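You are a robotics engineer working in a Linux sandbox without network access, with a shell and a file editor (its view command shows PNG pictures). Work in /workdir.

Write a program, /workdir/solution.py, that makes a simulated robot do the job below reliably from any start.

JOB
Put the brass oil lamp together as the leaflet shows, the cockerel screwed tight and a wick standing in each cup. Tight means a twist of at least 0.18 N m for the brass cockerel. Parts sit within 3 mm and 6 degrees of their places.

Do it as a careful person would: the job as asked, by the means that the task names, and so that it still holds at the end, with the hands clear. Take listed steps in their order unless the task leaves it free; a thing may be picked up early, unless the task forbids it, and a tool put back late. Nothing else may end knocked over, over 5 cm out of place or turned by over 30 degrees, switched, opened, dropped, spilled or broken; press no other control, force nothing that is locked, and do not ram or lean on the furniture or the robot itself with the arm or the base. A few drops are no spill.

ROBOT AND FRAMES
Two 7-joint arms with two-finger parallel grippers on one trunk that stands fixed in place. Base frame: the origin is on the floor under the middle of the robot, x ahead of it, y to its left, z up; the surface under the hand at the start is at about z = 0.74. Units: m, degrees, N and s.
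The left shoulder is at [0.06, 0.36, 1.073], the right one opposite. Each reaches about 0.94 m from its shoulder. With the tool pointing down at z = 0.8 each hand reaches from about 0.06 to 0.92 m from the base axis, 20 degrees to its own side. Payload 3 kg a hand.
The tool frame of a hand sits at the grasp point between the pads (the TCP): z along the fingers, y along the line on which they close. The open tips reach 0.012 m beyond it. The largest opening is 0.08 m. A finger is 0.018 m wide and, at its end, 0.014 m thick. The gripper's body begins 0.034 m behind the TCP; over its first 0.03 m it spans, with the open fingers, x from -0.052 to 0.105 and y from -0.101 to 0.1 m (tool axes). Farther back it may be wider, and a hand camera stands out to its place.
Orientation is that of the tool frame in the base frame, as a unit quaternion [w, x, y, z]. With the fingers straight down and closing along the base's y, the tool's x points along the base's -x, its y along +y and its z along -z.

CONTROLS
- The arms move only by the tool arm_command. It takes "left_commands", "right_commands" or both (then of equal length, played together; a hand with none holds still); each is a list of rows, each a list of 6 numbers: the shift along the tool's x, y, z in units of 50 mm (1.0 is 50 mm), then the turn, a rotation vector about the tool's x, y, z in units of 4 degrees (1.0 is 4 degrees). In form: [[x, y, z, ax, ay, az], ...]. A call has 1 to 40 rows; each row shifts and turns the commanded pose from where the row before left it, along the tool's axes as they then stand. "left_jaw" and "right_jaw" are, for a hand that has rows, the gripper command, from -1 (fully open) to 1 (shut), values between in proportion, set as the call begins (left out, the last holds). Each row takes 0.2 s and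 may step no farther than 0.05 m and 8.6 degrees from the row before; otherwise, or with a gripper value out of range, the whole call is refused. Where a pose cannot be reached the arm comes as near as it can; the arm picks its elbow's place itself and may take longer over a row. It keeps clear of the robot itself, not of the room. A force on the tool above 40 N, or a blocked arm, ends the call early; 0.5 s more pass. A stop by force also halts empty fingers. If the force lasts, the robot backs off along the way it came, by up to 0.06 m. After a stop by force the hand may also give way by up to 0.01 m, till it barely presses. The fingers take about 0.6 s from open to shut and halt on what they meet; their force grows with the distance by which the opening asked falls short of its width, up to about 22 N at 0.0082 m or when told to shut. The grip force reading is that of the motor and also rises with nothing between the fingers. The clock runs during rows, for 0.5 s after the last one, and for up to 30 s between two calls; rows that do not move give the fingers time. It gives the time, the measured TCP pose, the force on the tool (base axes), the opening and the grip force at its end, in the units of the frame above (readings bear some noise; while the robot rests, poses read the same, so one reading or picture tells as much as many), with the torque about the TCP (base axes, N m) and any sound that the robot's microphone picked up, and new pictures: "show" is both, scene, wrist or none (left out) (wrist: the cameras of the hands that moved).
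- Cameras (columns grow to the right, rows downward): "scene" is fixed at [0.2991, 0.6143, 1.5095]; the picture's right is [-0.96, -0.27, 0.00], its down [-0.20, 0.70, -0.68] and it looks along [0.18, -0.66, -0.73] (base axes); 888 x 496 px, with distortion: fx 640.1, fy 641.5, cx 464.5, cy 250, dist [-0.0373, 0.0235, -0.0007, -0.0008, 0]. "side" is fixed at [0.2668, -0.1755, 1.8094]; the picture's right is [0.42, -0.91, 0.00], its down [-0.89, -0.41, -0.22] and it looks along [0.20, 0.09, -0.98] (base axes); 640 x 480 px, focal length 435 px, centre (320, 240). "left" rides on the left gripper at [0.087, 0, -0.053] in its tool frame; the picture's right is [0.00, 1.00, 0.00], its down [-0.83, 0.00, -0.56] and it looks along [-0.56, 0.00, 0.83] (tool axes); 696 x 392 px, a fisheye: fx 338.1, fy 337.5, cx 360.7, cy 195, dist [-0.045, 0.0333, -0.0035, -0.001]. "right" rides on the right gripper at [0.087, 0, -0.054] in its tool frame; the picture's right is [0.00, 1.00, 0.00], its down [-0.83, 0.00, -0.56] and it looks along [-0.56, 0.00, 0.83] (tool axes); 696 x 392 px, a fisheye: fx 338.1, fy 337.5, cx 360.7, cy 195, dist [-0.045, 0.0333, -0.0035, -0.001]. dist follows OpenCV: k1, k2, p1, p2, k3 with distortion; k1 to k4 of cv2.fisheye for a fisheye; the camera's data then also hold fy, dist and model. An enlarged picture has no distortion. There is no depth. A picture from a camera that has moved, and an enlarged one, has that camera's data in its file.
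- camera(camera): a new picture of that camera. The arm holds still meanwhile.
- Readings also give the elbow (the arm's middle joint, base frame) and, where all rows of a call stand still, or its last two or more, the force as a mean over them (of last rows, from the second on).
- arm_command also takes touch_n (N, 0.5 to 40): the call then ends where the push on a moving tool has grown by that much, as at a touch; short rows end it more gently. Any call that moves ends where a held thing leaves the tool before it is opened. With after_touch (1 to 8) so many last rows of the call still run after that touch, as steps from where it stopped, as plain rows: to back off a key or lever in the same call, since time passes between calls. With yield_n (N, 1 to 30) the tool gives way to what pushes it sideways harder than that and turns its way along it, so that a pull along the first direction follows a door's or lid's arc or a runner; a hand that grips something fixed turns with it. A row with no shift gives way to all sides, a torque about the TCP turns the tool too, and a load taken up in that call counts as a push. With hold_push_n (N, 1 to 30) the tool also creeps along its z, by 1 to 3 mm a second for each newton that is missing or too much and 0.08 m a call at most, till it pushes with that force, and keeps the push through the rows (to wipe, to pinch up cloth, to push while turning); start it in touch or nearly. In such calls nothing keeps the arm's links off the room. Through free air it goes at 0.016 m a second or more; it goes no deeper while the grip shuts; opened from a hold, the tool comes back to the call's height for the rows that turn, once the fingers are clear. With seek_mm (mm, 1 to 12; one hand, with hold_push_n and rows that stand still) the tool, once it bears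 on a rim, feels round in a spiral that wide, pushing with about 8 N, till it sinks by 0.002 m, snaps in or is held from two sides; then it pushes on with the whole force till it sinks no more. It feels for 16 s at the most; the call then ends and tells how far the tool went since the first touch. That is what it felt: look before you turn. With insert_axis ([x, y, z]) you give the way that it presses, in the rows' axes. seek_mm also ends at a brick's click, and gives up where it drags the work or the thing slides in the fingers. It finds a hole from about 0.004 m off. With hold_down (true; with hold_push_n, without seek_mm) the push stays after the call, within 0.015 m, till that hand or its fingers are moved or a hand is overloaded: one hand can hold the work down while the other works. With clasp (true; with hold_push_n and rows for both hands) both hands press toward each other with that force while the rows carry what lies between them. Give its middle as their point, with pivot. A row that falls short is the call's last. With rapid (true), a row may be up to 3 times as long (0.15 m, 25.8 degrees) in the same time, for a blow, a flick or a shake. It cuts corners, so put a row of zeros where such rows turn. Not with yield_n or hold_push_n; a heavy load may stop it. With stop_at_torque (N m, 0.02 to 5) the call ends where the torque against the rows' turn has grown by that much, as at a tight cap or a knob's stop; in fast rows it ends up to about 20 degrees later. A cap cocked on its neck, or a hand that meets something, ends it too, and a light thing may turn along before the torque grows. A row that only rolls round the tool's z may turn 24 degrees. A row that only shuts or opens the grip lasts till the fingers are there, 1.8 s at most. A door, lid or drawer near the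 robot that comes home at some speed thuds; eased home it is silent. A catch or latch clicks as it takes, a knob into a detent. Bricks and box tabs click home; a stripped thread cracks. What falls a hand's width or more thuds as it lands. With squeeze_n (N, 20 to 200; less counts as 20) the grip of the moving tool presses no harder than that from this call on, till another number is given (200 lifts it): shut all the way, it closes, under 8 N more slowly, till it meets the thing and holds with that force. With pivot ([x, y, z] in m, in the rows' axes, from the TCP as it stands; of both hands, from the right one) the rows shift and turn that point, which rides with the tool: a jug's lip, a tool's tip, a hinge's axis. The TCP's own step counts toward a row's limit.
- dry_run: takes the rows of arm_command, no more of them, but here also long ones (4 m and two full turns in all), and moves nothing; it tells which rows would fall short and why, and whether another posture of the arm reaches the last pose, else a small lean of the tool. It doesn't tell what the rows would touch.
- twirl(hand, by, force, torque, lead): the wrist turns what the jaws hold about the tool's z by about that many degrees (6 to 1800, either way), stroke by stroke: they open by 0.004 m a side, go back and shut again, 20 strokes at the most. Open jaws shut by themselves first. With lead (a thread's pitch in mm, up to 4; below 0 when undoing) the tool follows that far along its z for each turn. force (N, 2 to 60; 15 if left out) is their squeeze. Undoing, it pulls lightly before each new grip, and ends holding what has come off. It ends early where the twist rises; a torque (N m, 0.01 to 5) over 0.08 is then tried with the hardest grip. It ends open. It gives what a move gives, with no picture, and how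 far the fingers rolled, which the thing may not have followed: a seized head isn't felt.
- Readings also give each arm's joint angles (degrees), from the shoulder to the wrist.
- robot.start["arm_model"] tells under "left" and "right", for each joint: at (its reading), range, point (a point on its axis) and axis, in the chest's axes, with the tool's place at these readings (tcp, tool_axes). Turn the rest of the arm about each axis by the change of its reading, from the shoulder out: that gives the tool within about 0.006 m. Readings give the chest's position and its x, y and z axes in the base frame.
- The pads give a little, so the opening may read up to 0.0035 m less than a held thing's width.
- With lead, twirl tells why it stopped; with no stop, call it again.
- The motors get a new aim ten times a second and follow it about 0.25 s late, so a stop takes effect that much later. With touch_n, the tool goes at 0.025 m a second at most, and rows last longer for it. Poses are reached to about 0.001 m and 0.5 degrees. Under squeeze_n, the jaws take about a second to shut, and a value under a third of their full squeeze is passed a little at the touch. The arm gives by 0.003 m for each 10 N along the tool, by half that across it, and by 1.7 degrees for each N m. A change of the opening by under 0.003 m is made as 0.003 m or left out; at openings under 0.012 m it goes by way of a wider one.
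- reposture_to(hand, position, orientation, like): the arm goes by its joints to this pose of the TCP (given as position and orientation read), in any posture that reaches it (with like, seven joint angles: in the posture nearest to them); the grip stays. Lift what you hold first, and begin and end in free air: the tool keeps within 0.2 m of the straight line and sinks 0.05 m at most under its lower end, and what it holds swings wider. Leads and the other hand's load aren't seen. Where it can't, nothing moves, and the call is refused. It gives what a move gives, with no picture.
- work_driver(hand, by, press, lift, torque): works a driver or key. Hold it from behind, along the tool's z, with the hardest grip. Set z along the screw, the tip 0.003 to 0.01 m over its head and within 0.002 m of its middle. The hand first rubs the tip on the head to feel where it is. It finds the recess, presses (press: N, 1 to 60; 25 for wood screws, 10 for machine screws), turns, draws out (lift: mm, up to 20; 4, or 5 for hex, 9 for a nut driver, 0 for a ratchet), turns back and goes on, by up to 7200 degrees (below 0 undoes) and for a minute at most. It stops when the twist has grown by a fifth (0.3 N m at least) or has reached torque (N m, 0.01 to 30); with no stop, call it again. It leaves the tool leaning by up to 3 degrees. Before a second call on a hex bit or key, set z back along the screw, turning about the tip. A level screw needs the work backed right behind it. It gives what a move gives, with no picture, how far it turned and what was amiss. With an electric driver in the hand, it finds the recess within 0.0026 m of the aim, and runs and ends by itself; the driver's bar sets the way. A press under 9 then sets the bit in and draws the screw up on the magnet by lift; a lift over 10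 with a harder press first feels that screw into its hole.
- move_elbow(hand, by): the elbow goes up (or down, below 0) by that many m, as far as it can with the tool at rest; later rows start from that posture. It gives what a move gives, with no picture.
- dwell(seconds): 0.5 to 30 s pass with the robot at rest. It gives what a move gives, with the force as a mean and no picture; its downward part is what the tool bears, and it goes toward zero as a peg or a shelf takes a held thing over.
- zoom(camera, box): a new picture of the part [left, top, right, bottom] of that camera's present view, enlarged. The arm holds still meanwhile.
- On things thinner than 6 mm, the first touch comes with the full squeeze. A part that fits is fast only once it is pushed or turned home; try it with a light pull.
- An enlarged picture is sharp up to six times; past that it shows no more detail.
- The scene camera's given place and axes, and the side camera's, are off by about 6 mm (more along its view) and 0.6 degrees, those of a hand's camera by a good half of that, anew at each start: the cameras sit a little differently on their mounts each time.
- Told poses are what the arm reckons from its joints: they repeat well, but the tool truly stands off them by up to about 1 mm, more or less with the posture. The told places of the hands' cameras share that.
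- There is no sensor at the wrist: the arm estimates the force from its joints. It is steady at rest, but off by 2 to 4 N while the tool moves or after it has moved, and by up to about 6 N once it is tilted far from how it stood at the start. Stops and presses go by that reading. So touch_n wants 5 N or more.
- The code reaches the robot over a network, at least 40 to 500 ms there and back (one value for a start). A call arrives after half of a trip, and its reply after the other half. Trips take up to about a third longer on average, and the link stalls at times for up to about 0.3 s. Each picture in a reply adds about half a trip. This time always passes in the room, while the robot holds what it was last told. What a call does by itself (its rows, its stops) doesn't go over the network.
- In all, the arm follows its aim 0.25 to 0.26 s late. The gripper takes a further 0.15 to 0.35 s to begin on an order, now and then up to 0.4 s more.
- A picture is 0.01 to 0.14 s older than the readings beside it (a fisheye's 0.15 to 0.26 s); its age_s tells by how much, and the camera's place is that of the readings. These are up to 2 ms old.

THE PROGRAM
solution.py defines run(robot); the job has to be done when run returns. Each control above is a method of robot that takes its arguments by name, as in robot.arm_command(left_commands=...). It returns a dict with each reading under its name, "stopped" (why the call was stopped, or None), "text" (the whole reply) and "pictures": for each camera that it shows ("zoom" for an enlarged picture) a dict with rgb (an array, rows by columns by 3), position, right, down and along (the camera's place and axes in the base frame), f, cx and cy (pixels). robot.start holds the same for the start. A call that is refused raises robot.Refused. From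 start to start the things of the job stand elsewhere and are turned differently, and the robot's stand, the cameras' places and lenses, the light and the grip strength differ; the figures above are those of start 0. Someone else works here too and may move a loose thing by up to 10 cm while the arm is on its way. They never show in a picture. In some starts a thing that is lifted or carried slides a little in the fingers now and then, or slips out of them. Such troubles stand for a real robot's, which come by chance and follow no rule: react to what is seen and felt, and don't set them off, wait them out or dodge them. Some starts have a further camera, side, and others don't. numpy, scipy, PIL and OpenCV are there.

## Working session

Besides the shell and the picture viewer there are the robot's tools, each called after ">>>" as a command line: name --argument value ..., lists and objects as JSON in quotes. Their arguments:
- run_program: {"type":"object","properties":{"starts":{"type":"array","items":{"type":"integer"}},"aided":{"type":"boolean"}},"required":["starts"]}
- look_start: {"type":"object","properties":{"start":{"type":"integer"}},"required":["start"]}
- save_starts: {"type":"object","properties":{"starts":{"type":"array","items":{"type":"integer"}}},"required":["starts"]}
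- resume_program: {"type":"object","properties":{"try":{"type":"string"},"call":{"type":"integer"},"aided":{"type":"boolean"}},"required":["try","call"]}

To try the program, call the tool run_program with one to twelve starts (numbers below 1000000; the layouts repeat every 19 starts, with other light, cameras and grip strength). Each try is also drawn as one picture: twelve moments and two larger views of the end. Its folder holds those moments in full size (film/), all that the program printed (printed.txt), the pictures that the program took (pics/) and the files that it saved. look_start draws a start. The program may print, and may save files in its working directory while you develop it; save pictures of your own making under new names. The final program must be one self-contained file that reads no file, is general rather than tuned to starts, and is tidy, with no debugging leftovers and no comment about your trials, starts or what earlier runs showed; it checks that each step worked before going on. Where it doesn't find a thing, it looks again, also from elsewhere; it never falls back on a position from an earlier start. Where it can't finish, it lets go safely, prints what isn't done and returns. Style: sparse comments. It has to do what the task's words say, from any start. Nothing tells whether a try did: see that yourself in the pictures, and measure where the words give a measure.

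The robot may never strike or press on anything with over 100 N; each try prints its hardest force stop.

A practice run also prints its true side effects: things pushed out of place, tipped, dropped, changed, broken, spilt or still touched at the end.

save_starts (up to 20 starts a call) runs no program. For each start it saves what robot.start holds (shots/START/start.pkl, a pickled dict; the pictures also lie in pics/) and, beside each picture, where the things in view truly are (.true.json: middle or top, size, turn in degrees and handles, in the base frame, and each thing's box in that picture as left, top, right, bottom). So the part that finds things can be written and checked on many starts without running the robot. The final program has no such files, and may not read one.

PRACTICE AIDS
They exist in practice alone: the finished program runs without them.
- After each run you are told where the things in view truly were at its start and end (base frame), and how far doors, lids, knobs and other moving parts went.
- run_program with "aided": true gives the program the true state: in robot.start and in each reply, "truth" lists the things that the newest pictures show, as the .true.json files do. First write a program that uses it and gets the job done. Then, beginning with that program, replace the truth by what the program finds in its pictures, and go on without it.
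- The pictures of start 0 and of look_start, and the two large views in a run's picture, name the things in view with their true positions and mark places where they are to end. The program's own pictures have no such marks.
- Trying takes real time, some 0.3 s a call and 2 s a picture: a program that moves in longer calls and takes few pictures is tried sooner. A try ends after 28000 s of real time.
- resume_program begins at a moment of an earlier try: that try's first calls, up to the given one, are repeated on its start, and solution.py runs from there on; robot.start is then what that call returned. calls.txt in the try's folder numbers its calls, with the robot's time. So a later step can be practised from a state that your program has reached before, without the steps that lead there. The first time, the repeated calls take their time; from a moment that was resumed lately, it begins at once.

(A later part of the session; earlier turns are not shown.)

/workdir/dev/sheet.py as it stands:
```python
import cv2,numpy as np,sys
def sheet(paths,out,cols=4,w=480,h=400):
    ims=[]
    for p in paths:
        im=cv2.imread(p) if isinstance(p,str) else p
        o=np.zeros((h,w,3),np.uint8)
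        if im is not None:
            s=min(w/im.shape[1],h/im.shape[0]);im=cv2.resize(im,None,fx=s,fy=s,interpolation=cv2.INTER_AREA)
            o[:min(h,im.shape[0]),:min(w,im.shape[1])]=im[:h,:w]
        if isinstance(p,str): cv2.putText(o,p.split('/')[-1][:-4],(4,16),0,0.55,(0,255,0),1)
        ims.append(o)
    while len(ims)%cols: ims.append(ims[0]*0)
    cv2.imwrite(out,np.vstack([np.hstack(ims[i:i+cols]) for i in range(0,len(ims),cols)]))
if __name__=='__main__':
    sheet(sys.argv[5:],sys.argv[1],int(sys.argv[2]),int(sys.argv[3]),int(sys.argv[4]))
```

```bash
cd /workdir; cat src/i_handling.py
```

```text
# ---------------------------------------------------------------- taking and setting down

PITCH, THREAD = 0.00125, 0.0076
STOP_TORQUE, FIRM_TORQUE, TIGHT_TORQUE, PRIED = 0.32, 0.5, 0.27, 0.0015


def seated(tool, held, point):
    """The tool moved so that what it holds stands upright at the point."""
    if lean(tool @ held) > 3:
        tool = twist([0, 0, 0, *unit(np.cross((tool @ held)[:3, 2], UP)) * np.radians(lean(tool @ held))]) @ tool
    return shifted(tool, point - (tool @ held)[:3, 3])


class Handler:
    def __init__(self, arms, bench):
        self.arms, self.bench, self.planner = arms, bench, bench.planner
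        self.slack = []  # torque readings while the cockerel still turns freely

    def grasp(self, hand, part, tool):
        arms, top = self.arms, corners_of(part.shape)[:, 2].max()
        above = shifted(tool, np.clip(top + 0.003 - lowest(tool), 0.015, 0.04) * UP)
        arms.go(hand, above)
        if not self.bench.still_there(hand, part):
            raise Setback(f"the {part.kind} has moved")
        if not arms.reach(hand, above, tool):
            raise Setback(f"something is in the way of the {part.kind}")
        arms.jaws(hand, 0)
        if abs(arms.gap(hand) - hold_on(part)[1]) > 0.003:
            raise Setback(f"the fingers did not close on the {part.kind}")

    def release(self, hand):
        arms = self.arms
        arms.jaws(hand, arms.gap(hand) + 0.018)
        arms.loads.pop(hand, None)
        arms.go(hand, *approach(arms.tool(hand))[::-1])

    def take(self, way):
        """Lifts the part; False if it stands so far from the plan that it needs a new one."""
        arms, hand, part = self.arms, way.hand, way.source.part
        arms.travel(hand, approach(way.take)[0], opening_for(part))
        seen = self.bench.sight_loose(hand, part)
        turn = wrap(bearing((inv(part.pose) @ seen.pose)[:, 0]), 360 if part.lying else SYMMETRY.get(part.kind, 360))
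        tool = frame(seen.pose[:3, 3], z=turn) @ shifted(way.take, -part.pose[:3, 3])
        as_planned = alike(seen.rest, part.rest, 0.002, 4) and abs(turn) < 25
        part.pose, part.rest = seen.pose, seen.rest
        ease, planned_ease = (self.planner.ease(hand, way.source, pose) for pose in (tool, way.take))
        if not as_planned or ease < 0.5 * planned_ease:
            return False
        self.grasp(hand, part, tool)
        arms.loads[hand] = Part(part.kind, inv(arms.tool(hand)) @ part.pose @ part.rest)
        self.bench.loose.remove(part)
        arms.go(hand, *approach(tool)[::-1])
        self.check_grip(hand)
        return True

    def check_grip(self, hand):
        if self.arms.gap(hand) < 0.002:
            raise Setback(f"the {self.arms.loads[hand].kind} has slipped out")

    def sight_load(self, hand):
        """Sees how far the load has slid down between the pads, or else swung or twisted; False if it cannot tell."""
        self.check_grip(hand)
        arms, load = self.arms, self.arms.loads[hand]
        view = arms.zoom(hand, placed(load.shape, arms.tool(hand)), 0.01)
        tool, shape = arms.tool(hand), SHAPES[load.kind]
        screens = placed(fingers(arms.gap(hand)), tool)
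        slid, score = locate(view, shape, lambda x: shifted(tool @ frame((0, x[1], 0)) @ load.pose, x[0] * UP),
                             (0.005, 0.001), [np.arange(-0.014, 0.003, 0.001), span(0.001, 0.001)], screens)
        fits = [locate(view, shape, lambda x: tool @ frame((x[0], x[3], x[1]), y=x[2]) @ inv(tool) @ slid,
                       (0.005, 0.005, 8, 0.001), [span(0.007, 0.001)] * 2 + [span(18, 3)], screens)]
        if max(score, fits[0][1]) < 0.55:
            fits.append(locate(view, shape, lambda x: tool @ frame(x[:2:-1], z=x[0], y=x[1], x=x[2]) @ load.pose,
                               [8] * 3 + [0.005] * 3, [span(15, 3)] * 3 + [np.arange(0, 0.012, 0.003)], screens, 1.5))
        other, other_score = max(fits, key=lambda fit: fit[1])
        if max(score, other_score) < SEEN:
            return False
        # A small shift along the line of sight is within the camera's error, the more so for a small thing.
        same = alike(slid, other, *((0.01, 14) if load.kind == "wick" else (0.0035, 3.5)))
        moved = other_score > score + 0.15 and (score < 0.3 or not same)
        load.pose = inv(tool) @ (other if moved else slid)
        return True

    def lower(self, hand, tool, clear, within, seek=False):
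        """Straight down to the pose from that high over it; with `seek` it feels for the hole at a touch."""
        arms, above, kind = self.arms, shifted(tool, clear * UP), self.arms.loads[hand].kind
        arms.go(hand, above)
        arrived = arms.reach(hand, above, tool, within=within)
        if not arrived and seek:
            arms.play({hand: [STILL]}, hold_push_n=8, seek_mm=4, insert_axis=(-UP @ arms.tool(hand)[:3, :3]).tolist())
            left = arms.tool(hand)[2, 3] - tool[2, 3]
            arrived = left < within or arms.reach(hand, shifted(arms.tool(hand), -left * UP), within=within)
        self.check_grip(hand)
        if not arrived:
            arms.go(hand, shifted(arms.tool(hand), (above - arms.tool(hand))[2, 3] * UP))
            raise Setback(f"the {kind} does not go down")

    def stand(self, hand, leave):
        """Lowers the load on the table and lets go."""
        arms, load = self.arms, self.arms.loads[hand]
        arms.travel(hand, approach(leave)[0])
        planned = lean(leave @ load.pose)
        self.sight_load(hand)
        if lean(leave @ load.pose) > max(planned + 6, 12):
            raise Setback(f"the {load.kind} has swung in the fingers")
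        bottom = min(corners_of(placed(load.shape, leave))[:, 2].min(), lowest(leave) - 0.001)
        self.lower(hand, shifted(leave, (TABLE + 0.0005 - bottom) * UP), 0.025, 0.02)
        pose = arms.tool(hand) @ load.pose
        self.release(hand)
        upright = Part(load.kind, frame((*pose[:2, 3], TABLE), z=bearing(pose[:, 0])))
        self.bench.loose.append(upright if lean(pose) < RIGHTS_ITSELF else lying_at(load.kind, pose))

    def fit(self, hand, goal, leave):
        """Puts the load in its place on the lamp."""
        arms, bench, load = self.arms, self.bench, self.arms.loads[hand]
        arms.travel(hand, approach(leave)[0])
        if not self.sight_load(hand):
            raise Setback(f"the {load.kind} has shifted in the fingers")
        point = bench.seat(hand, goal) + 0.0005 * UP
        if goal.place == COCKEREL:
            point[2] = TABLE + STACK["cockerel"] + THREAD
        tool = seated(leave, load.pose, point)
        if load.kind in STACK:
            tool[2, 3] = max(tool[2, 3], ROD_GRIP_FLOOR)
        if self.planner.ease(hand, goal, tool) < 0.3 * self.planner.ease(hand, goal, leave):
            raise Setback(f"the {load.kind} hangs too far askew")
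        if load.kind in STACK:
            self.lower(hand, tool, ROD_TIP + 0.004 - (tool @ load.pose)[2, 3], 0.002, seek=True)
        else:
            self.lower(hand, tool, 0.015, 0.007 if load.kind == "cup" else 0.003)
        bench.lamp.fitted.add(goal.place)
        if goal.place == COCKEREL:
            bench.lamp.tight, bench.lamp.thread_left = False, THREAD
            del arms.loads[hand]
            self.screw(hand, Posture(hand, leave).yaw, 1)
        self.release(hand)
        bench.confirm(hand, goal.place)

    def centre_wick(self, hand, place, leave):
        """Lifts a wick that stands off the middle of its cup, and sets it right."""
        arms, bench = self.arms, self.bench
        planned = bench.lamp.part(place).pose
        arms.travel(hand, approach(leave)[0], opening_for(bench.lamp.part(place)))
        bench.judge(place, None)
        wick = bench.examine(hand, place)
        if wick is None:
            raise Setback("the wick is not as it was seen")
        take, leave = (shifted(leave, (part.pose - planned)[:3, 3]) for part in (wick, bench.lamp.part(place)))
        self.grasp(hand, wick, take)
        arms.go(hand, shifted(take, 0.003 * UP))
        arms.reach(hand, shifted(leave, 0.003 * UP), shifted(leave, 0.0005 * UP))
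        self.release(hand)
        bench.confirm(hand, place)

    def screw_on(self, hand, place, leave):
        """Takes the cockerel on the rod anew, after a fresh look, for some more turns."""
        arms, bench, first_yaw = self.arms, self.bench, Posture(hand, leave).yaw
        arms.travel(hand, approach(leave)[0], 0.07)
        if not (bench.judge(place, bench.examine(hand, place)) and bench.fit_lamp(hand, 0.005, AS_IT_IS)):
            raise Setback("the cockerel is not as it was seen")
        yaw = first_yaw + 4 - (first_yaw + 4 - bearing(bench.lamp.part(place).pose[:, 0])) % 180
        arms.go(hand, *approach(self.on_cockerel(yaw)))
        if not arms.reach(hand, self.on_cockerel(yaw)):
            raise Setback("something is in the way of the cockerel")
        arms.jaws(hand, 0)
        self.screw(hand, first_yaw, 6)
        self.release(hand)
        bench.confirm(hand, place)
        if bench.lamp.tight:
            bench.sight_lamp()

    def on_cockerel(self, yaw):
        return tool_at(self.bench.lamp.part(COCKEREL).pose[:3, 3] + HOLD["cockerel"][0] * UP, yaw)

    def screw(self, hand, first_yaw, strokes):
        """Up to that many half turns about the rod, with a new grip for each."""
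        arms, lamp = self.arms, self.bench.lamp
        for stroke in range(strokes):
            if stroke:
                regrip = self.on_cockerel(yaw_of(arms.tool(hand)) + 180)
                arms.jaws(hand, 0.07)
                arms.play({hand: [[0, 0, 0, 0, 0, -5]] * 9})
                arms.go(hand, regrip)
                arms.jaws(hand, 0)
            if abs(arms.gap(hand) - HOLD["cockerel"][1]) > 0.004:
                raise Setback("the fingers lost the cockerel")
            options = {"hold_push_n": 5} if stroke == 0 or lamp.thread_left > THREAD - PITCH else {}
            for _ in range(6):
                left = Posture(hand, arms.tool(hand)).yaw - first_yaw + 180
                if left < 8:
                    break
                pace = 8 if lamp.thread_left > PITCH * 0.75 else 4
                if self.turn(hand, left, pace, stop_at_torque=STOP_TORQUE, **options):
                    self.slack.append(arms.torque(hand))
                elif self.tighten(hand):
                    # The reading drifts; its drop as the jaws open is the twist that they passed on.
                    twisting = arms.torque(hand)
                    arms.jaws(hand, 0.03)
                    lamp.tight, lamp.thread_left = twisting - arms.torque(hand) > TIGHT_TORQUE, 0.0
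                    return
        if lamp.thread_left < -1.5 * THREAD:
            lamp.thread_left = THREAD
            raise Setback("the cockerel does not come tight")

    def turn(self, hand, degrees, pace, **options):
        arms, lamp = self.arms, self.bench.lamp
        start, axis = arms.tool(hand), lamp.pose[:3, 3]
        poses = [frame(axis - turn / 360 * PITCH * UP, z=-turn) @ shifted(start, -axis)
                 for turn in np.linspace(0, degrees, int(np.ceil(degrees / pace)) + 1)]
        through = arms.play({hand: rows_through(poses)}, **options)
        lamp.thread_left -= (Posture(hand, start).yaw - Posture(hand, arms.tool(hand)).yaw) / 360 * PITCH
        return through

    def tighten(self, hand):
        """Turns on in small steps; True once the twist is well over the slack one, or pries the jaws apart."""
        arms, slack = self.arms, np.median(self.slack or [0.15])
        for _ in range(10):
            if not self.turn(hand, 2.5, 1.25):
                raise Setback(arms.now["stopped"])
            if arms.torque(hand) - slack > FIRM_TORQUE or arms.gap(hand) > HOLD["cockerel"][1] + PRIED:
                return True
        return False

    def move_lamp(self, hand, take, spot):
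        """Carries the lamp just clear of the table. The cockerel may come loose by that, and is tightened anew."""
        arms, bench, lamp = self.arms, self.bench, self.bench.lamp
        planned = lamp.pose[:3, 3].copy()
        arms.travel(hand, approach(take)[0], opening_for(lamp.part(FOOT)))
        if not bench.fit_lamp(hand, 0.008, AS_IT_IS):
            raise Setback("the lamp has moved")
        take, leave = shifted(take, lamp.pose[:3, 3] - planned), shifted(take, spot - planned)
        lamp.tight = False
        self.grasp(hand, lamp.handle()[0], take)
        arms.go(hand, shifted(take, 0.012 * UP))
        arrived = arms.reach(hand, shifted(leave, 0.008 * UP), within=0.005, touch=15)
        arms.reach(hand, shifted(arms.tool(hand), (take - arms.tool(hand))[2, 3] * UP))
        lamp.pose[:2, 3] += (arms.tool(hand) - take)[:2, 3]
        self.release(hand)
        if not (arrived and bench.fit_lamp(hand, 0.008, range(-6, 7, 6))):
            raise Setback("the lamp did not get to its place")

    def draw_out(self, hand, source, take, shift):
        """Pinches a loose part anyhow and draws it along, just clear of the table."""
        arms, part = self.arms, source.part
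        arms.travel(hand, approach(take)[0], source.opening)
        take = shifted(take, (self.bench.sight_loose(hand, part).pose - part.pose)[:3, 3])
        if not arms.reach(hand, approach(take)[1], take):
            raise Setback(f"something is in the way of the {part.kind}")
        arms.jaws(hand, 0)
        arms.reach(hand, shifted(take, 0.003 * UP), shifted(take, shift + 0.002 * UP))
        part.pose[:2, 3] += (arms.tool(hand) - take)[:2, 3]
        arms.jaws(hand, source.opening)
        arms.go(hand, *approach(arms.tool(hand))[::-1])

    def withdraw(self):
        """Opens hands that carry nothing, brings both up and points their fingers down."""
        arms = self.arms
        for hand in HANDS:
            if hand in arms.loads:
                arms.play({hand: [STILL] * 4}, 0)
            if arms.gap(hand) < 0.002:
                arms.loads.pop(hand, None)
            if hand not in arms.loads and arms.gap(hand) < 0.065:
                arms.jaws(hand, arms.gap(hand) + 0.014)
            if arms.tool(hand)[2, 3] < LOOKOUT - 0.005:
                hover, above = approach(arms.tool(hand))
                arms.play({hand: arms.rows(hand, [above, hover, overhead(hand, hover)])})
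            high = arms.tool(hand)
            if high[2, 3] > LOOKOUT - 0.02 and lean(high @ FLIP) > 26:
                arms.play({hand: arms.rows(hand, [tool_at(high[:3, 3], yaw_of(high))])})
            if not arms.reaches(hand, [PARKED[hand]]):
                arms.unwind(hand)
```

```bash
cd /workdir; cat src/j_job.py
```

```text
# ---------------------------------------------------------------- the job

MOST_STEPS, MOST_SETBACKS = 120, 20


class Job:
    def __init__(self, robot):
        self.arms = Arms(robot)
        self.bench = Bench(self.arms)
        self.planner = self.bench.planner
        self.handler = Handler(self.arms, self.bench)
        self.surveyed, self.sited, self.set_aside = False, False, False
        self.tried, self.setbacks, self.upset = None, 0, False

    def station(self, part, lamp_shape, without=(), yaws=None):
        others = [piece for other in self.bench.loose if other not in (part, *without) for piece in other.shape]
        return Station(part, self.planner.room, others + lamp_shape, yaws)

    def access(self, part, lamp_shape, without=()):
        return max(self.planner.access(self.station(part, lamp_shape, without), any_grips(part)))

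    def goals(self, kind, lamp):
        return [station_on(lamp, place, self.planner.room) for place in range(len(PLACES))
                if PLACES[place][0] == kind and place not in lamp.fitted]

    def free_spots(self, part, site):
        """Points of the table where the part could stand, away from the lamp's way to its site; the best come first."""
        planner, spots = self.planner, []
        here, there = self.bench.lamp.pose[:3, 3], site.pose[:3, 3]
        for spot in planner.spots(part.radius + 0.02, 0.03):
            room = min(off_line(spot, here, there)[0] - 0.11, planner.clearance(spot, spot) - 0.03,
                       *[norm(spot - p.pose[:3, 3]) - p.radius - 0.06 * p.fallen
                         for p in self.bench.loose if p is not part])
            if room - part.radius > 0.02:
                spots.append((norm(spot[:2] - (0.45, 0)) - 2 * min(room - part.radius, 0.05), spot))
        return [spot for _, spot in sorted(spots, key=lambda pair: pair[0])]

    def resting(self, part, spot, rest=UPRIGHT, yaws=ALL_ROUND):
        return self.station(Part(part.kind, frame(spot), rest), self.bench.lamp.shape(), [part], yaws)

    def way_aside(self, part, site):
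        """A way to a spot from which the part can later be fitted, with the lesser ease of the two moves."""
        if part.fallen:
            return self.way_up(part, site)
        source, goals, grips = self.station(part, self.bench.lamp.shape()), self.goals(part.kind, site), any_grips(part)
        limit = min(max(self.planner.access(source, grips)), 0.8)
        standing_then = site.finished() if part.kind not in ("bulbous stem", "crown") else site.shape()
        best = None
        for spot in self.free_spots(part, site)[:40 * (limit > 0)]:
            later = self.station(Part(part.kind, frame(spot)), standing_then, [part], ALL_ROUND)
            onward = [way for goal in goals if (way := self.planner.way(later, goal, FITTING_GRIPS[part.kind]))]
            if not onward:
                continue
            flat = [yaw_of(onward[0].take) + turn for turn in (0, 180, -15, 165, 15, 195)]
            goal = self.resting(part, spot, yaws=flat if part.kind == "cockerel" else ALL_ROUND)
            if way := self.planner.way(source, goal, grips):
                eases = [step.ease for step in onward]
                way.ease = min(way.ease, (max(eases) + sum(eases) / len(goals)) / 2)
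                best = way if best is None or way.ease > best.ease else best
                if best.ease >= limit:
                    break
        return best

    def way_up(self, part, site):
        """A way that stands a fallen part up or turns it well over; failing that, one to where there is room for it."""
        planner, source, grips = self.planner, self.station(part, self.bench.lamp.shape()), any_grips(part)
        turning = [(grip, rest) for grip in grips
                   if lean(rest := most_upright(part.kind, grip)) < max(RIGHTS_ITSELF, lean(part.rest) - 78)]
        spots = self.free_spots(part, site)[:25]
        for grip, rest in turning:
            for spot in spots if max(planner.access(source, [grip])) > 0.25 else []:
                way = planner.way(source, self.resting(part, spot, rest), [grip])
                if way and way.ease > 0.4:
                    return way
        for spot in spots if turning else []:
            later = self.resting(part, spot, part.rest)
            yaws = [yaw for yaw in ALL_ROUND
                    if any(planner.ease(hand, later, later.tool(turning[0][0], yaw), 0.6) for hand in HANDS)]
            way = yaws and planner.way(source, self.resting(part, spot, part.rest, yaws), grips)
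            if way:
                return way

    def within_reach(self, hand, station, tool):
        sweep = [tool @ frame(z=turn) for turn in range(60, station.sweep + 1, 60)]
        self.arms.make_way(hand)
        if self.arms.reaches(hand, [approach(tool)[0], tool, *sweep]):
            return True
        self.planner.barred.append((hand, tool))
        return False

    def follow(self, way):
        """Carries a part along the way; False if the plan has to be made again first."""
        if not all(self.within_reach(way.hand, *end) for end in ((way.source, way.take), (way.goal, way.leave))):
            return False
        self.tried = way.hand, way.take
        if not self.handler.take(way):
            return False
        self.tried = way.hand, way.leave
        if way.goal.place is None:
            self.handler.stand(way.hand, way.leave)
        else:
            self.handler.fit(way.hand, way.goal, way.leave)
        self.tried = None
        self.surveyed &= not way.source.part.fallen
        return True

    def site_at(self, spot, wanted, leaving):
        """The lamp at the spot, if it can be built there and leaves the parts near it within reach."""
        site = self.planner.lamp_at(self.bench.lamp, spot, wanted)
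        near = [p for p in self.bench.loose if p not in leaving and norm(p.pose[:3, 3] - spot) < 0.22]
        if site and all(self.access(p, site.shape(), leaving) >= min(wanted, 0.7 * self.access(p, [])) for p in near):
            return site

    def choose_site(self):
        """Leaves the foot where it is if the lamp can be built there, else moves it."""
        lamp, here = self.bench.lamp, self.bench.lamp.pose[:3, 3].copy()
        site = (self.site_at(here, 0.3, []) or self.move_lamp(self.sites(), 0.55, lambda site: True)
                or self.planner.lamp_at(lamp, here, LEAST_EASE))
        if site is None:
            raise Setback("there is no room to build the lamp")
        lamp.pose[:3, :3], self.sited = site.pose[:3, :3], True

    def sites(self):
        """Open spots within the reach of both hands to which the lamp can be carried."""
        planner, here = self.planner, self.bench.lamp.pose[:3, 3]
        overhang = 0.09 * (CROWN in self.bench.lamp.fitted)
        return [spot for spot in planner.spots(0.08, 0.03)
                if planner.clearance(spot, spot) > 0.17 and spot[0] > 0.4
                and planner.clearance(here, spot) > 0.07 and planner.clearance(here, spot, 0.09) > overhang
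                and max(norm((spot - shoulder)[:2]) for shoulder in SHOULDER.values()) < 0.74]

    def move_lamp(self, spots, wanted, suits):
        """Clears a way and carries the lamp to the handiest of the spots that suits; returns that site, or None."""
        bench, here = self.bench, self.bench.lamp.pose[:3, 3].copy()

        def in_way(spot):
            return [part for part in bench.loose if (part.pose[:3, 3] - here) @ (spot - here) > 0
                    and off_line(part.pose[:3, 3], here, spot)[0] < RADIUS["foot"] + part.radius + 0.012]

        for spot in sorted(spots, key=lambda s: norm(s - here) + sum(0.05 + p.radius for p in in_way(s)))[:25]:
            site = self.site_at(spot, wanted, in_way(spot))
            grip = site and self.lamp_grip(spot)
            if grip and all(self.access(p, bench.lamp.shape()) for p in in_way(spot)) and suits(site):
                for part in in_way(spot):
                    self.clear_away(part, site)
                self.tried = grip
                self.handler.move_lamp(*grip, spot)
                return site

    def lamp_grip(self, spot):
        (top, grips), shift = self.bench.lamp.handle(), spot - self.bench.lamp.pose[:3, 3]
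        source, goal = self.station(top, []), self.station(Part(top.kind, shifted(top.pose, shift)), [])
        takes = []
        for hand, grip in itertools.product(HANDS, grips):
            ease, take = self.planner.stance(hand, source, grip)
            if ease:
                takes.append((min(ease, self.planner.ease(hand, goal, shifted(take, shift))), hand, take))
        ease, *grip = max(takes, key=lambda entry: entry[0], default=(0,))
        return grip if ease > FAIR_EASE else None

    def clear_away(self, part, site):
        for _ in range(6):
            way = self.way_aside(part, site)
            if way is None:
                break
            if self.follow(way):
                return
        raise Setback(f"the {part.kind} cannot be moved out of the way")

    def make_room(self):
        """Moves the parts that the crown would put out of reach."""
        lamp = self.bench.lamp
        for part in [p for p in self.bench.loose if p.kind != "crown" and apart(p.pose, lamp.pose) < 0.25]:
            later = self.access(part, lamp.finished())
            if later < FAIR_EASE and (way := self.way_aside(part, lamp)) and way.ease > 1.3 * later:
                self.clear_away(part, lamp)
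        self.set_aside = True

    def fit_next(self):
        lamp = self.bench.lamp
        kind = PLACES[lamp.open_places()[0]][0]
        parts = [part for part in self.bench.loose if part.kind == kind]
        if not parts:
            raise Setback(f"no {kind} is in sight")
        sources = [self.station(part, lamp.shape()) for part in parts if not part.fallen]
        way = sources and self.planner.best_way(sources, self.goals(kind, lamp))
        for part in parts:
            if not way or way.ease < FAIR_EASE:
                detour = self.way_aside(part, lamp)
                way = detour if detour and (not way or detour.ease > 1.5 * way.ease) else way
        if way:
            self.follow(way)
        elif not any(remedy(part) for remedy in (self.unblock, self.draw_out, self.shift_lamp) for part in parts):
            self.planner.barred.clear()
            raise Setback(f"no hand can bring the {kind} to its place")

    def unblock(self, part):
        """Takes away a neighbour that keeps the hands off the part; False if that would not help."""
        lamp = self.bench.lamp
        near = [p for p in self.bench.loose if p is not part and apart(p.pose, part.pose) < 0.13
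                and sum(p.kind == other.kind and overlap(p, other) for other in self.bench.doubted) < 2]
        if self.access(part, lamp.shape(), near) < self.access(part, lamp.shape()) + 0.2:
            return False
        for other in sorted(near, key=lambda p: apart(p.pose, part.pose) - self.access(part, lamp.shape(), [p])):
            if way := self.way_aside(other, lamp):
                self.follow(way)
                return True
        return False

    def pinches(self, part, lamp_shape, wanted):
        """A station for taking the part anyhow, and the easiest of the hands' poses there."""
        planner, source = self.planner, self.station(part, lamp_shape)
        source.opening, out = min(2 * part.radius + 0.016, 0.08), planner.room.way_out(part.pose[:3, 3])
        # The map errs on the safe side, and the hand goes there by touch.
        source.fixed = source.fixed - 0.007 * out
        tools = [shifted(source.tool(grip, 0), 0.003 * out) for grip in rough_grips(part, source.opening)]
        rated = [(planner.ease(hand, source, tool, wanted), hand, tool) for tool in tools for hand in HANDS]
        return source, [take for ease, *take in sorted(rated, key=lambda entry: -entry[0])[:6] if ease]

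    def draw_out(self, part):
        """Draws a part that no proper grip gets at into the open; False if that cannot be done."""
        source, takes = self.pinches(part, self.bench.lamp.shape(), LEAST_EASE)
        shifts = [spot - part.pose[:3, 3] for spot in self.free_spots(part, self.bench.lamp)]
        for shift in sorted((shift for shift in shifts if norm(shift) > 0.04), key=norm)[:20]:
            for hand, take in takes:
                clear = all(self.planner.ease(hand, source, shifted(take, share * shift), LEAST_EASE)
                            for share in np.linspace(0, 1, 6))
                if clear and self.within_reach(hand, source, take):
                    self.tried, self.surveyed, self.setbacks = (hand, take), False, self.setbacks + 1
                    self.handler.draw_out(hand, source, take, shift)
                    return True
        return False

    def shift_lamp(self, part):
        """Carries the lamp away from a part that it keeps the hands off; False if that would not help."""
        farther = max(apart(part.pose, self.bench.lamp.pose) + 0.06, 0.3)
        spots = [spot for spot in self.sites() if norm(spot - part.pose[:3, 3]) > farther]
        return bool(self.pinches(part, [], LEAST_EASE)[1]
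                    and self.move_lamp(spots, 0.3, lambda site: self.pinches(part, site.shape(), 0.15)[1]))

    def work_on(self, place, action):
        """Brings the hand that suits best to bear on a part that is on the lamp."""
        goal = station_on(self.bench.lamp, place, self.planner.room)
        grips = FITTING_GRIPS[goal.part.kind]
        ease, tool, hand = max(((*self.planner.stance(hand, goal, grip), hand) for grip in grips for hand in HANDS),
                               key=lambda stance: stance[0])
        if not ease:
            self.planner.barred.clear()
            raise Setback(f"no hand can get at the {goal.part.kind}")
        if self.within_reach(hand, goal, tool):
            self.tried = hand, tool
            action(hand, place, tool)
            self.tried = None

    def set_down(self, hand):
        """Stands what the hand carries on a free spot of the table."""
        load = self.arms.loads[hand]
        grip, part = inv(load.pose), Part(load.kind, frame())
        rest = most_upright(load.kind, grip)
        for wanted, spot in itertools.product((FAIR_EASE, 0), self.free_spots(part, self.bench.lamp)):
            goal = self.resting(part, spot, rest)
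            ease, leave = self.planner.stance(hand, goal, grip)
            if ease > wanted and self.within_reach(hand, goal, leave):
                self.tried = hand, leave
                return self.handler.stand(hand, leave)
        self.planner.barred.clear()
        raise Setback(f"there is no room to set the {load.kind} down")

    def inspect(self):
        """Looks the finished lamp over from above; False if a wick needs setting right."""
        bench = self.bench
        hand = next(bench.tour(bench.lamp.pose[:3, 3] + 0.12 * UP, (32, 20)))
        for place in sorted(bench.lamp.fitted)[:-len(RINGS) - 1:-1]:
            bench.confirm(hand, place)
        return not bench.lamp.off_centre

    def take_stock(self):
        self.bench.take_stock()
        self.surveyed = True
        if CROWN not in self.bench.lamp.fitted:
            self.sited = self.set_aside = False

    def advance(self):
        """Does the next thing; True once the lamp is finished and checked."""
        lamp = self.bench.lamp
        if self.arms.loads:
            self.set_down(*self.arms.loads)
        elif not self.surveyed:
            self.take_stock()
        elif not self.sited:
            self.choose_site()
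        elif lamp.open_places() == [CROWN] and not self.set_aside:
            self.make_room()
        elif COCKEREL in lamp.fitted and not lamp.tight:
            self.work_on(COCKEREL, self.handler.screw_on)
        elif lamp.off_centre:
            self.work_on(min(lamp.off_centre), self.handler.centre_wick)
        elif lamp.open_places():
            self.fit_next()
        else:
            return self.inspect()
        return False

    def retire(self):
        if self.arms.loads:
            self.set_down(*self.arms.loads)
        for hand in HANDS:
            self.arms.park(hand)
        return True

    def attempt(self, step):
        """The step's result, or None at a setback, from which the hands draw back before the next step."""
        upset, self.upset, self.tried = self.upset, False, None
        try:
            if upset:
                self.handler.withdraw()
            return step()
        except Exception as setback:
            print(f"Setback: {setback}.")
            self.planner.barred += [self.tried] * bool(self.tried)
            self.surveyed, self.upset, self.setbacks = False, True, self.setbacks + 1


def run(robot):
    job, done = Job(robot), False
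    for _ in range(MOST_STEPS):
        done = job.attempt(job.advance)
        if done or job.setbacks >= MOST_SETBACKS:
            break
    for _ in range(5):
        if job.attempt(job.retire):
            break
    if not done:
        lamp = job.bench.lamp
        left = [kind for place, (kind, _) in enumerate(PLACES) if place not in lamp.fitted]
        print("Not done:", ", ".join(left + ["tightening"] * (not lamp.tight)) or "the last check")
```

```bash
cd /workdir; cat dev/tail.py; cat dev/lab3.py; ls runs | tail -30; ls runs/029_start114
```

```text
# ================================================================ DEV ONLY
import inspect as _inspect_mod, time as _time, pickle as _pickle, traceback as _tb, sys as _sys
_LOG = open('log.txt', 'w'); _S = {'n': 0, 't': 0, 'truth': [], 'fits': [], 'known': [], 'set': [], 'job': None}
_NAME = {'lamp foot': 'foot', 'five-armed crown': 'crown', 'brass cockerel': 'cockerel', 'oil cup': 'cup', 'cotton wick': 'wick', 'bulbous stem': 'bulbous stem', 'ribbed stem': 'ribbed stem'}
def _log(*a): print(f"[{_S['n']} {_S['t']:.0f}s]", *a, file=_LOG, flush=True)
def _mm(v): return '(' + ' '.join('%.1f' % (x * 1000) for x in v) + ')'
def _p(T): return '(%.3f %.3f %.3f y%.0f t%.0f)' % (*T[:3, 3], yaw_of(T), np.degrees(np.arcsin(T[2, 0])))
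def _near(kind, at):
    c = [t for t in _S['truth'] if _NAME.get(t['name']) == kind]
    if not c: return ''
    def base(t):
        p = np.array([*t['centre'][:2], t['foot_top_z'][0]])
        return p - 0.0065 * toward(t['yaw'] + 90) if kind == 'crown' else p
    t = min(c, key=lambda t: norm(base(t) - at))
    return f"err{_mm(at - base(t))} tilt{t['tilt']}"
class _Proxy:
    def __init__(s, r): s.r = r; s.start = r.start; s.Refused = r.Refused
    def __getattr__(s, name):
        def call(**kw):
            _S['n'] += 1
            out = getattr(s.r, name)(**kw)
            _S['t'] = out.get('time', _S['t'])
            if name in ('arm_command', 'move_elbow', 'reposture_to'):
                _S.setdefault('arm', []).append((_S['n'], name, [f.function for f in _inspect_mod.stack(0)[1:9]], [k[:4] for k in kw if 'commands' in k] or [kw['hand'][:4]], {k: v for k, v in out.items() if k.startswith(('left_', 'right_'))}))
            if 'leant' in out.get('text', ''): _log('   LEANT', [l for l in out['text'].split('\n') if 'leant' in l])
            if name == 'move_elbow': _log('   elbow', kw['hand'], out[kw['hand'] + '_elbow'], out['stopped'] or '')
            if out.get('truth') and out.get('pictures'):
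                _S['truth'] = out['truth']
                for t in out['truth']:
                    if t['name'] in _NAME and not any(k['name'] == t['name'] and norm(np.subtract(k['centre'], t['centre'])) < 0.003 and abs(k['tilt'] - t['tilt']) < 4 for k in _S['known']):
                        _S['known'].append(t)
                        if _S['n'] > 14 and (t['foot_top_z'][0] < 0.75 or (t['tilt'] > 4 and t['centre'][2] < 1.0)): _log('   TRUTH new', t['name'], t['centre'], 'tilt', t['tilt'], t['foot_top_z'])
            if name == 'arm_command':
                o = {k: v for k, v in kw.items() if 'commands' not in k and 'jaw' not in k}
                h = 'left' if 'left_commands' in kw else 'right'
                snd = [(k, v) for k, v in out.items() if 'sound' in k or 'hear' in k or 'micro' in k]
                if 'insert_axis' in o: del o['insert_axis']
                if out['stopped'] or 'seek_mm' in o or 'stop_at_torque' in o or snd:
                    _log('   arm', h, o, out[h + '_position'], 'F', out[h + '_ft_force'], 'Mz', out[h + '_moment'][2], 'gap', out[h + '_finger_gap'], (out['stopped'] or '').split('): ')[-1][:40], snd or '', [l for l in out['text'].split('\n') if 'seek' in l or 'felt' in l] if 'seek_mm' in o else '')
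            if name == 'dry_run' and 'fall short' in out['text']: _log('   dry', out['text'][:200])
            return out
        return call
def _kind(shape): return next((k for k, v in SHAPES.items() if len(v) == len(shape) and v[0][0] is shape[0][0]), 'lamp')
_locate = locate
def locate(view, shape, pose_of, spread, search, screens=(), blur_mm=0.8):
    pose, score = _locate(view, shape, pose_of, spread, search, screens, blur_mm)
    kind = _kind(shape)
    _S['fits'].append((_S['n'], kind, score, pose, pose_of(np.zeros(len(spread))), view.mount.copy(), [(_PIECES.index(p) if p in _PIECES else None, T) for p, T in screens], [(_PIECES.index(p), T) for p, T in shape]))
    return pose, score
_PIECES = list({id(p): p for v in SHAPES.values() for p, _ in v}.values())
_standing = standing
def standing(view, shape, pose, reach, screens=(), headings=None, depth_error=1e-5):
    t0 = _time.process_time(); out, score = _standing(view, shape, pose, reach, screens, headings, depth_error)
    kind = _kind(shape)
    _log(f"   fit {kind}{'' if lean(shape[0][1]) < 1 else '/%.0f' % lean(shape[0][1])} s={score:.2f} d{_mm((out - pose)[:2, 3])} turn {bearing((inv(pose) @ out)[:, 0]):.1f}", _near('foot' if kind == 'lamp' else kind, out[:3, 3]), '%.1fs' % (_time.process_time() - t0))
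    return out, score
def _wrap(cls, name, before=None, after=None):
    f = getattr(cls, name); static = isinstance(cls.__dict__[name], staticmethod)
    def g(*a, **k):
        if before: _log(name, before(*a, **k))
        t0 = _time.process_time(); out = f(*a, **k)
        if after: _log('  ', name, '->', after(out, *a, **k), '%.1fs' % (_time.process_time() - t0))
        return out
    setattr(cls, name, staticmethod(g) if static else g)
_wrap(Handler, 'take', lambda s, w: f"{w.source.part.kind} {w.hand} ease {w.ease:.2f} {_p(w.take)} -> place {w.goal.place} {_p(w.leave)}")
_wrap(Handler, 'grasp', None, lambda o, s, h, k, T: f"gap {s.arms.gap(h)} off{_mm((s.arms.tool(h) - T)[:3, 3])} grip {s.arms.now[h + '_grip_force']}")
_cl = Handler.sight_load
def _sight_load(s, h):
    l = s.arms.loads[h]; p0 = l.pose.copy(); n = len(_S['fits']); o = _cl(s, h); T = s.arms.tool(h)
    _log('   load', l.kind, o, f"took d{_mm((l.pose - p0)[:3, 3])} sw {mismatch(l.pose, p0)[1]:.1f} {_near(l.kind, (T @ l.pose)[:3, 3])}", *[f"| s={F[2]:.2f} d{_mm((inv(T) @ F[3] - p0)[:3, 3])} sw {mismatch(inv(T) @ F[3], p0)[1]:.1f}" for F in _S['fits'][n:]])
    return o
Handler.sight_load = _sight_load
_tu = Handler.turn
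def _turn(s, h, deg, per, **o):
    out = _tu(s, h, deg, per, **o)
    if not o: _S.setdefault('steps', []).append('%.2f/%.1f' % (s.arms.torque(h), s.arms.gap(h) * 1000))
    return out
Handler.turn = _turn
_ts = Bench.take_stock
def _take_stock(s):
    _ts(s)
    if not _S.get('dumped'): _S['dumped'] = 1; _pickle.dump((s.lamp.pose, [(p.kind, p.pose) for p in s.loose], vars(s.planner.room)), open('state.pkl', 'wb'))
Bench.take_stock = _take_stock
_in = Job.inspect
def _inspect(s):
    o = _in(s)
    if o:
        h = max(HANDS, key=lambda h: apart(s.arms.tool(h), PARKED[h])); s.arms.look(h); T = [t for t in _S['truth'] if t['name'] in _NAME]
        c = np.array(next((t['centre'] for t in T if t['name'] == 'brass cockerel'), [0, 0, 0])); f = np.array(next((t['centre'] for t in T if t['name'] == 'lamp foot'), s.bench.lamp.pose[:3, 3]))
        cups = [t for t in T if t['name'] == 'oil cup']; wicks = [t for t in T if t['name'] == 'cotton wick']
        _log('END', *[f"{t['name'][-4:]} z{t['foot_top_z'][0]} t{t['tilt']}" for t in T if t not in cups + wicks],
             '| cups', *[f"r{norm((t['centre'] - f)[:2]) * 1000:.0f} z{t['foot_top_z'][0]} t{t['tilt']}," for t in cups],
             '| wicks', *[f"d{min([norm(np.subtract(t['centre'], k['centre'])[:2]) for k in cups] or [0]) * 1000:.1f} z{t['foot_top_z'][0]} t{t['tilt']}," for t in wicks])
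    return o
Job.inspect = _inspect
_wrap(Bench, 'still_there', None, lambda o, s, h, p: f"{p.kind} s={_S['fits'][-1][2]:.2f} d{_mm(((inv(s.arms.tool(h)) @ (_S['fits'][-1][3] - p.pose)))[:3, 3])}")
_wrap(Handler, 'lower', None, lambda o, s, h, T, *a, **k: f"off{_mm((s.arms.tool(h) - T)[:3, 3])} F {s.arms.now[h + '_ft_force']} gap {s.arms.gap(h)}")
_wrap(Handler, 'tighten', None, lambda o, s, h: f"{o} slack {np.median(s.slack or [9]):.2f} left {s.bench.lamp.thread_left * 1000:.2f} " + ' '.join(_S.pop('steps')))
_ja = Arms.jaws
def _jaws(s, h, gap):
    before, g = s.torque(h), s.gap(h); _ja(s, h, gap)
    if gap and 0.007 < g < 0.016: _log('   opened', h, 'Mz %.2f -> %.2f' % (before, s.torque(h)), 'F', s.now[h + '_ft_force'])
Arms.jaws = _jaws
_wrap(Handler, 'centre_wick', lambda s, h, p, T: f"{h} {p} {_p(T)}")
_wrap(Handler, 'screw_on', lambda s, h, p, T: f"{h} {p} {_p(T)}")
_wrap(Handler, 'move_lamp', lambda s, h, T, spot: f"{h} {_p(T)} -> {spot}")
_wrap(Bench, 'calibrate', None, lambda o, s, h: f"{h} {_mm(s.arms.mount[h][:3])} {np.degrees(s.arms.mount[h][3:]).round(2)} " + _near('foot', s.lamp.pose[:3, 3]))
_wrap(Bench, 'find_loose', None, lambda o, s, ov: f"missing {s.missing()} " + ' '.join(f"{p.kind[:3]}{'/%.0f' % lean(p.rest) if p.fallen else ''}:{p.strength:.2f}({p.pose[0, 3]:.3f},{p.pose[1, 3]:.3f})" for p in s.loose))
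_wrap(Bench, 'examine', None, lambda o, s, h, p: f"{p} {o and round(apart(o.pose, s.lamp.part(p).pose) * 1000, 1)}")
_wrap(Job, 'site_at', None, lambda o, s, spot, w, l: f"{spot.round(3)} {o and round(bearing(o.pose[:, 0]))}")
_wrap(Job, 'way_aside', None, lambda o, s, p, site: f"{p.kind} {p.pose[:2, 3].round(3)} {o and (round(o.ease, 2), o.goal.part.pose[:2, 3].round(2))}")
_wrap(Planner, 'best_way', None, lambda o, *a: o and round(o.ease, 2))
_wrap(Job, 'inspect', None, lambda o, s: _S.update(done=o) or o)
_wrap(Bench, 'close_look', None, lambda o, s, h, p, r: f"{p.kind} r{r} from {p.strength:.2f}/{lean(p.rest):.0f} ({p.pose[0, 3]:.3f},{p.pose[1, 3]:.3f}) " + (f"{o.strength:.2f}/{lean(o.rest):.0f} " if o else 'None ') + _near(p.kind, (o or p).pose[:3, 3]))
_wrap(Job, 'shift_lamp', None, lambda o, s, p: f"{p.kind} {o}")
_wrap(Job, 'unblock', None, lambda o, s, p: f"{p.kind} {o}")
_wrap(Job, 'draw_out', None, lambda o, s, p: f"{p.kind} {o}")
_wrap(Handler, 'draw_out', lambda s, h, src, T, shift: f"{h} {_p(T)} {_mm(shift)}")
_wrap(Handler, 'stand', None, lambda o, s, h, T: f"{s.bench.loose[-1].pose[:2, 3].round(3)}")
_rc = Arms.reach
def _reach(s, h, *stops, **k):
    f0 = s.now[h + '_ft_force']; o = _rc(s, h, *stops, **k)
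    if k.get('touch') == 15 or _sys._getframe(1).f_code.co_name in ('move_lamp', 'draw_out'): _log('   reach', o, 'F', f0, '->', s.now[h + '_ft_force'], 'M', s.now[h + '_moment'], 'off' + _mm((s.tool(h) - stops[-1])[:3, 3]), 'gap', s.gap(h))
    return o
Arms.reach = _reach
_DROP = {}
_tk = Handler.take
def _take(s, way):
    ok = _tk(s, way); kind = way.source.part.kind
    if 'rng' not in _S: _S['rng'] = np.random.default_rng(int(abs(s.bench.lamp.pose[0, 3]) * 1e7))
    rng = _S['rng']
    if ok and way.goal.place is not None and (kind, way.goal.place) not in _S.setdefault('dropped', []) and rng.random() < _DROP.get(kind, 0):
        _S['dropped'].append((kind, way.goal.place)); a, h = s.arms, way.hand
        T = shifted(a.tool(h), rng.uniform(-.04, .02) * UP)
        if kind != 'crown': T = tool_at(T[:3, 3], yaw_of(T), rng.uniform(-20, 30))
        a.play({h: a.rows(h, [T])})
        a.play({h: a.rows(h, [shifted(a.tool(h), .04 * UP)])}, 0.07); a.loads.pop(h)
        _log('DROPPED', kind, _p(T)); s.arms.play({h: [STILL] * 10}); raise Setback('dev drop ' + kind)
    return ok
Handler.take = _take
_gr = Handler.grasp
def _grasp(s, h, p, T):
    try: _gr(s, h, p, T)
    except Setback: _log('   grasp failed gap', s.arms.gap(h), 'off' + _mm((s.arms.tool(h) - T)[:3, 3]), 'low %.1f' % ((lowest(s.arms.tool(h)) - TABLE) * 1000)); raise
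Handler.grasp = _grasp
def _init(s, *a):
    Exception.__init__(s, *a); _log('SETBACK', *a); _S['set'] += [a[0][:60]] * ('dev drop' not in a[0])
    if len(_S['set']) > _MAX_SETBACKS: raise SystemExit('too many setbacks')
Setback.__init__ = _init
_MAX_SETBACKS = 7
_at = Job.attempt
def _attempt(s, step):
    def g():
        try: return step()
        except Setback: raise
        except Exception:
            _log('BUG', _tb.format_exc()[-900:]); _S['set'].append('bug')
            if len(_S['set']) > _MAX_SETBACKS: raise SystemExit('too many setbacks')
            raise
    return _at(s, g)
Job.attempt = _attempt
_wrap(Arms, 'unwind', lambda s, h: f"{h} {_p(s.tool(h))} {s.now[h + '_joint angles']}")
_run = run
def run(robot):
    try:
        _run(_Proxy(robot))
    except BaseException:
        _log(_tb.format_exc()[-900:]); print(_tb.format_exc()[-60:])
    _pickle.dump(_S['fits'], open('fits.pkl', 'wb')); _pickle.dump((_S.get('arm'), robot.start.get('arm_model')), open('arm.pkl', 'wb'))
    print('DONE' if _S.get('done') else 'FAILED', _S['n'], 'calls', _S['t'], 's')

_MAX_SETBACKS = 10
_adv = Job.advance
def _edge(job, kind, lie):
    b, pl = job.bench, job.planner; H = pl.room.heights; at = b.lamp.pose[:3, 3]; row = int((at[0] - .1) / .005)
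    grip = tool_at(HOLD[kind][0] * UP, 0, -28); rest = settled(kind, frame(y=84)) if lie else UPRIGHT
    best = None
    for j in sorted(range(100, 200, 4), key=lambda j: abs(j * .005 - .75 - at[1]))[:16]:
        if not (H[row:190, j] > .25).any(): continue
        x = .1 + .005 * (row + np.argmax(H[row:, j] > 0))
        for gap in (0, .005, .01, .016, .024):
            spot = np.array([x + .004 - RADIUS[kind] - gap, j * .005 - .75, TABLE])
            if any(norm(p.pose[:3, 3] - spot) < p.radius + .04 for p in b.loose) or norm(spot - at) < .12: break
            goal = job.resting(Part(kind, frame()), spot, rest); goal.fixed = goal.fixed + [.007, 0, 0]
            ways = [w for p in b.loose if p.kind == kind and not p.fallen and (w := pl.way(job.station(p, b.lamp.shape()), goal, [grip]))]
            if ways:
                cost = gap * 8 + abs(spot[1] - at[1])
                if not best or cost < best[0]: best = cost, gap, max(ways, key=lambda w: w.ease)
                break
    if best:
        _log('LAB edge', kind, best[1], best[2].goal.part.pose[:2, 3]); _S['edge'] = best[2].goal.part.pose
        if not job.follow(best[2]): return
        job.surveyed = False
    else: _log('LAB edge none', kind)
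    _S['placed'] = 1
_mr = Job.make_room
def _make_room(s):
    hid = [p for p in s.bench.loose if 'edge' in _S and apart(p.pose, _S['edge']) < .05]
    for p in hid: s.bench.loose.remove(p)
    try: _mr(s)
    finally: s.bench.loose += hid
Job.make_room = _make_room
def _advance(s):
    lamp = s.bench.lamp
    if s.surveyed and s.sited and not s.arms.loads:
        if 'mode' not in _S:
            _S['mode'] = _MODES[int(abs(lamp.pose[0, 3]) * 1e6) % len(_MODES)]; _log('LAB mode', _S['mode']); print(_S['mode'])
        kind, lie, stage = _S['mode']
        if 'placed' not in _S and kind and len(lamp.fitted) == 2:
            _edge(s, kind, lie); return False
        if len(lamp.fitted) == stage and 'moved' not in _S and (lamp.tight or COCKEREL not in lamp.fitted) and not lamp.off_centre:
            _S['moved'] = 1; here = lamp.pose[:3, 3]
            _log('LAB move', stage, s.move_lamp([p for p in s.sites() if norm(p - here) > .08], .3, lambda site: True) is not None); return False
    return _adv(s)
Job.advance = _advance
_MODES = [('cup', 0, 14), ('wick', 1, 3), ('wick', 1, 4), ('cockerel', 1, 12), ('wick', 0, 4), ('ribbed stem', 1, 9), ('wick', 1, 7)]
024_start125
024_start126
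024_start127
024_start128
024_start129
024_start130
024_start131
025_start126
026_start132
026_start133
026_start134
026_start135
026_start136
026_start137
026_start138
026_start139
026_start140
026_start141
026_start142
026_start143
027_start139
028_start139
029_start108
029_start112
029_start114
029_start115
029_start119
029_start133
029_start135
029_start139
arm.pkl
calls.txt
film
film.png
fits.pkl
log.txt
pics
printed.txt
solution.py
state.pkl
```

```bash
cd /workdir; cat dev/show.py dev/pics.py dev/mk.sh dev/mkdrop.sh; grep -h "LEANT" runs/029_*/log.txt | head -30
```

```text
"""show.py run call[:idx] ... -> dev/a.jpg overlay of best fit at that call"""
import sys,pickle,json,glob
sys.path.insert(0,'/workdir/dev')
from viz import *
from sheet import sheet
PIECES=list({id(p): p for v in SHAPES.values() for p, _ in v}.values())
def picture(run,n):
    calls=[int(l.split()[0]) for l in open(f'/workdir/runs/{run}/calls.txt') if l.split()[-1] in ('zoom','camera')]
    files=sorted((f for f in glob.glob(f'/workdir/runs/{run}/pics/*.png') if '/000_' not in f),key=lambda f:int(f.split('/')[-1].split('_')[0]))
    f=files[calls.index(n)]
    d=json.load(open(f[:-3]+'json'));d['rgb']=cv2.imread(f)[...,::-1].copy();return d
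def fits(run): return pickle.load(open(f'/workdir/runs/{run}/fits.pkl','rb'))
def unpack(run,F):
    n,kind,score,pose,pose0,mount,scr,shape=F[:8]
    return View(picture(run,n),mount),[(PIECES[i],T) for i,T in shape],pose,[(PIECES[i],T) for i,T in scr if i is not None]
if __name__=='__main__':
    ims=[];run=None
    for a in sys.argv[1:]:
        if 'start' in a: run=a;FF=fits(run);continue
        n,*k=a.split(':');C=[F for F in FF if F[0]==int(n) and (not k or F[1].startswith(k[0]))]
        if not C: ims.append(picture(run,int(n))['rgb'][...,::-1].copy());continue
        F=max(C,key=lambda F:F[2]);ims.append(overlay(*unpack(run,F),txt=f'{n} {F[1]} {F[2]:.2f}'))
    sheet(ims,'/workdir/dev/a.jpg',min(len(ims),3),520,520)
from show import *
run=sys.argv[1];ims=[]
for n in sys.argv[2:]:
    d=picture(run,int(n));im=d['rgb'][...,::-1].copy();cv2.putText(im,n,(10,40),0,1.2,(0,255,0),2);ims.append(im);print(n,np.round(d['position'],3))
sheet(ims,'/workdir/dev/a.jpg',min(len(ims),3),420,420)
cd /workdir; sh dev/build.sh; cat dev/lamp.py dev/tail.py > solution.py; python3 -c "import ast;ast.parse(open('solution.py').read())"; python3 -m pyflakes dev/lamp.py 2>/dev/null
cd /workdir; sh dev/mk.sh; echo "_DROP.update($1); _MAX_SETBACKS = 7" >> solution.py
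[660 1186s]    LEANT ['the right forearm leant on something, up to 5 N']
[661 1187s]    LEANT ['the right forearm leant on something, up to 6 N']
[662 1189s]    LEANT ['the right forearm leant on something, up to 6 N']
[102 176s]    LEANT ['the left forearm leant on something, up to 30 N']
```

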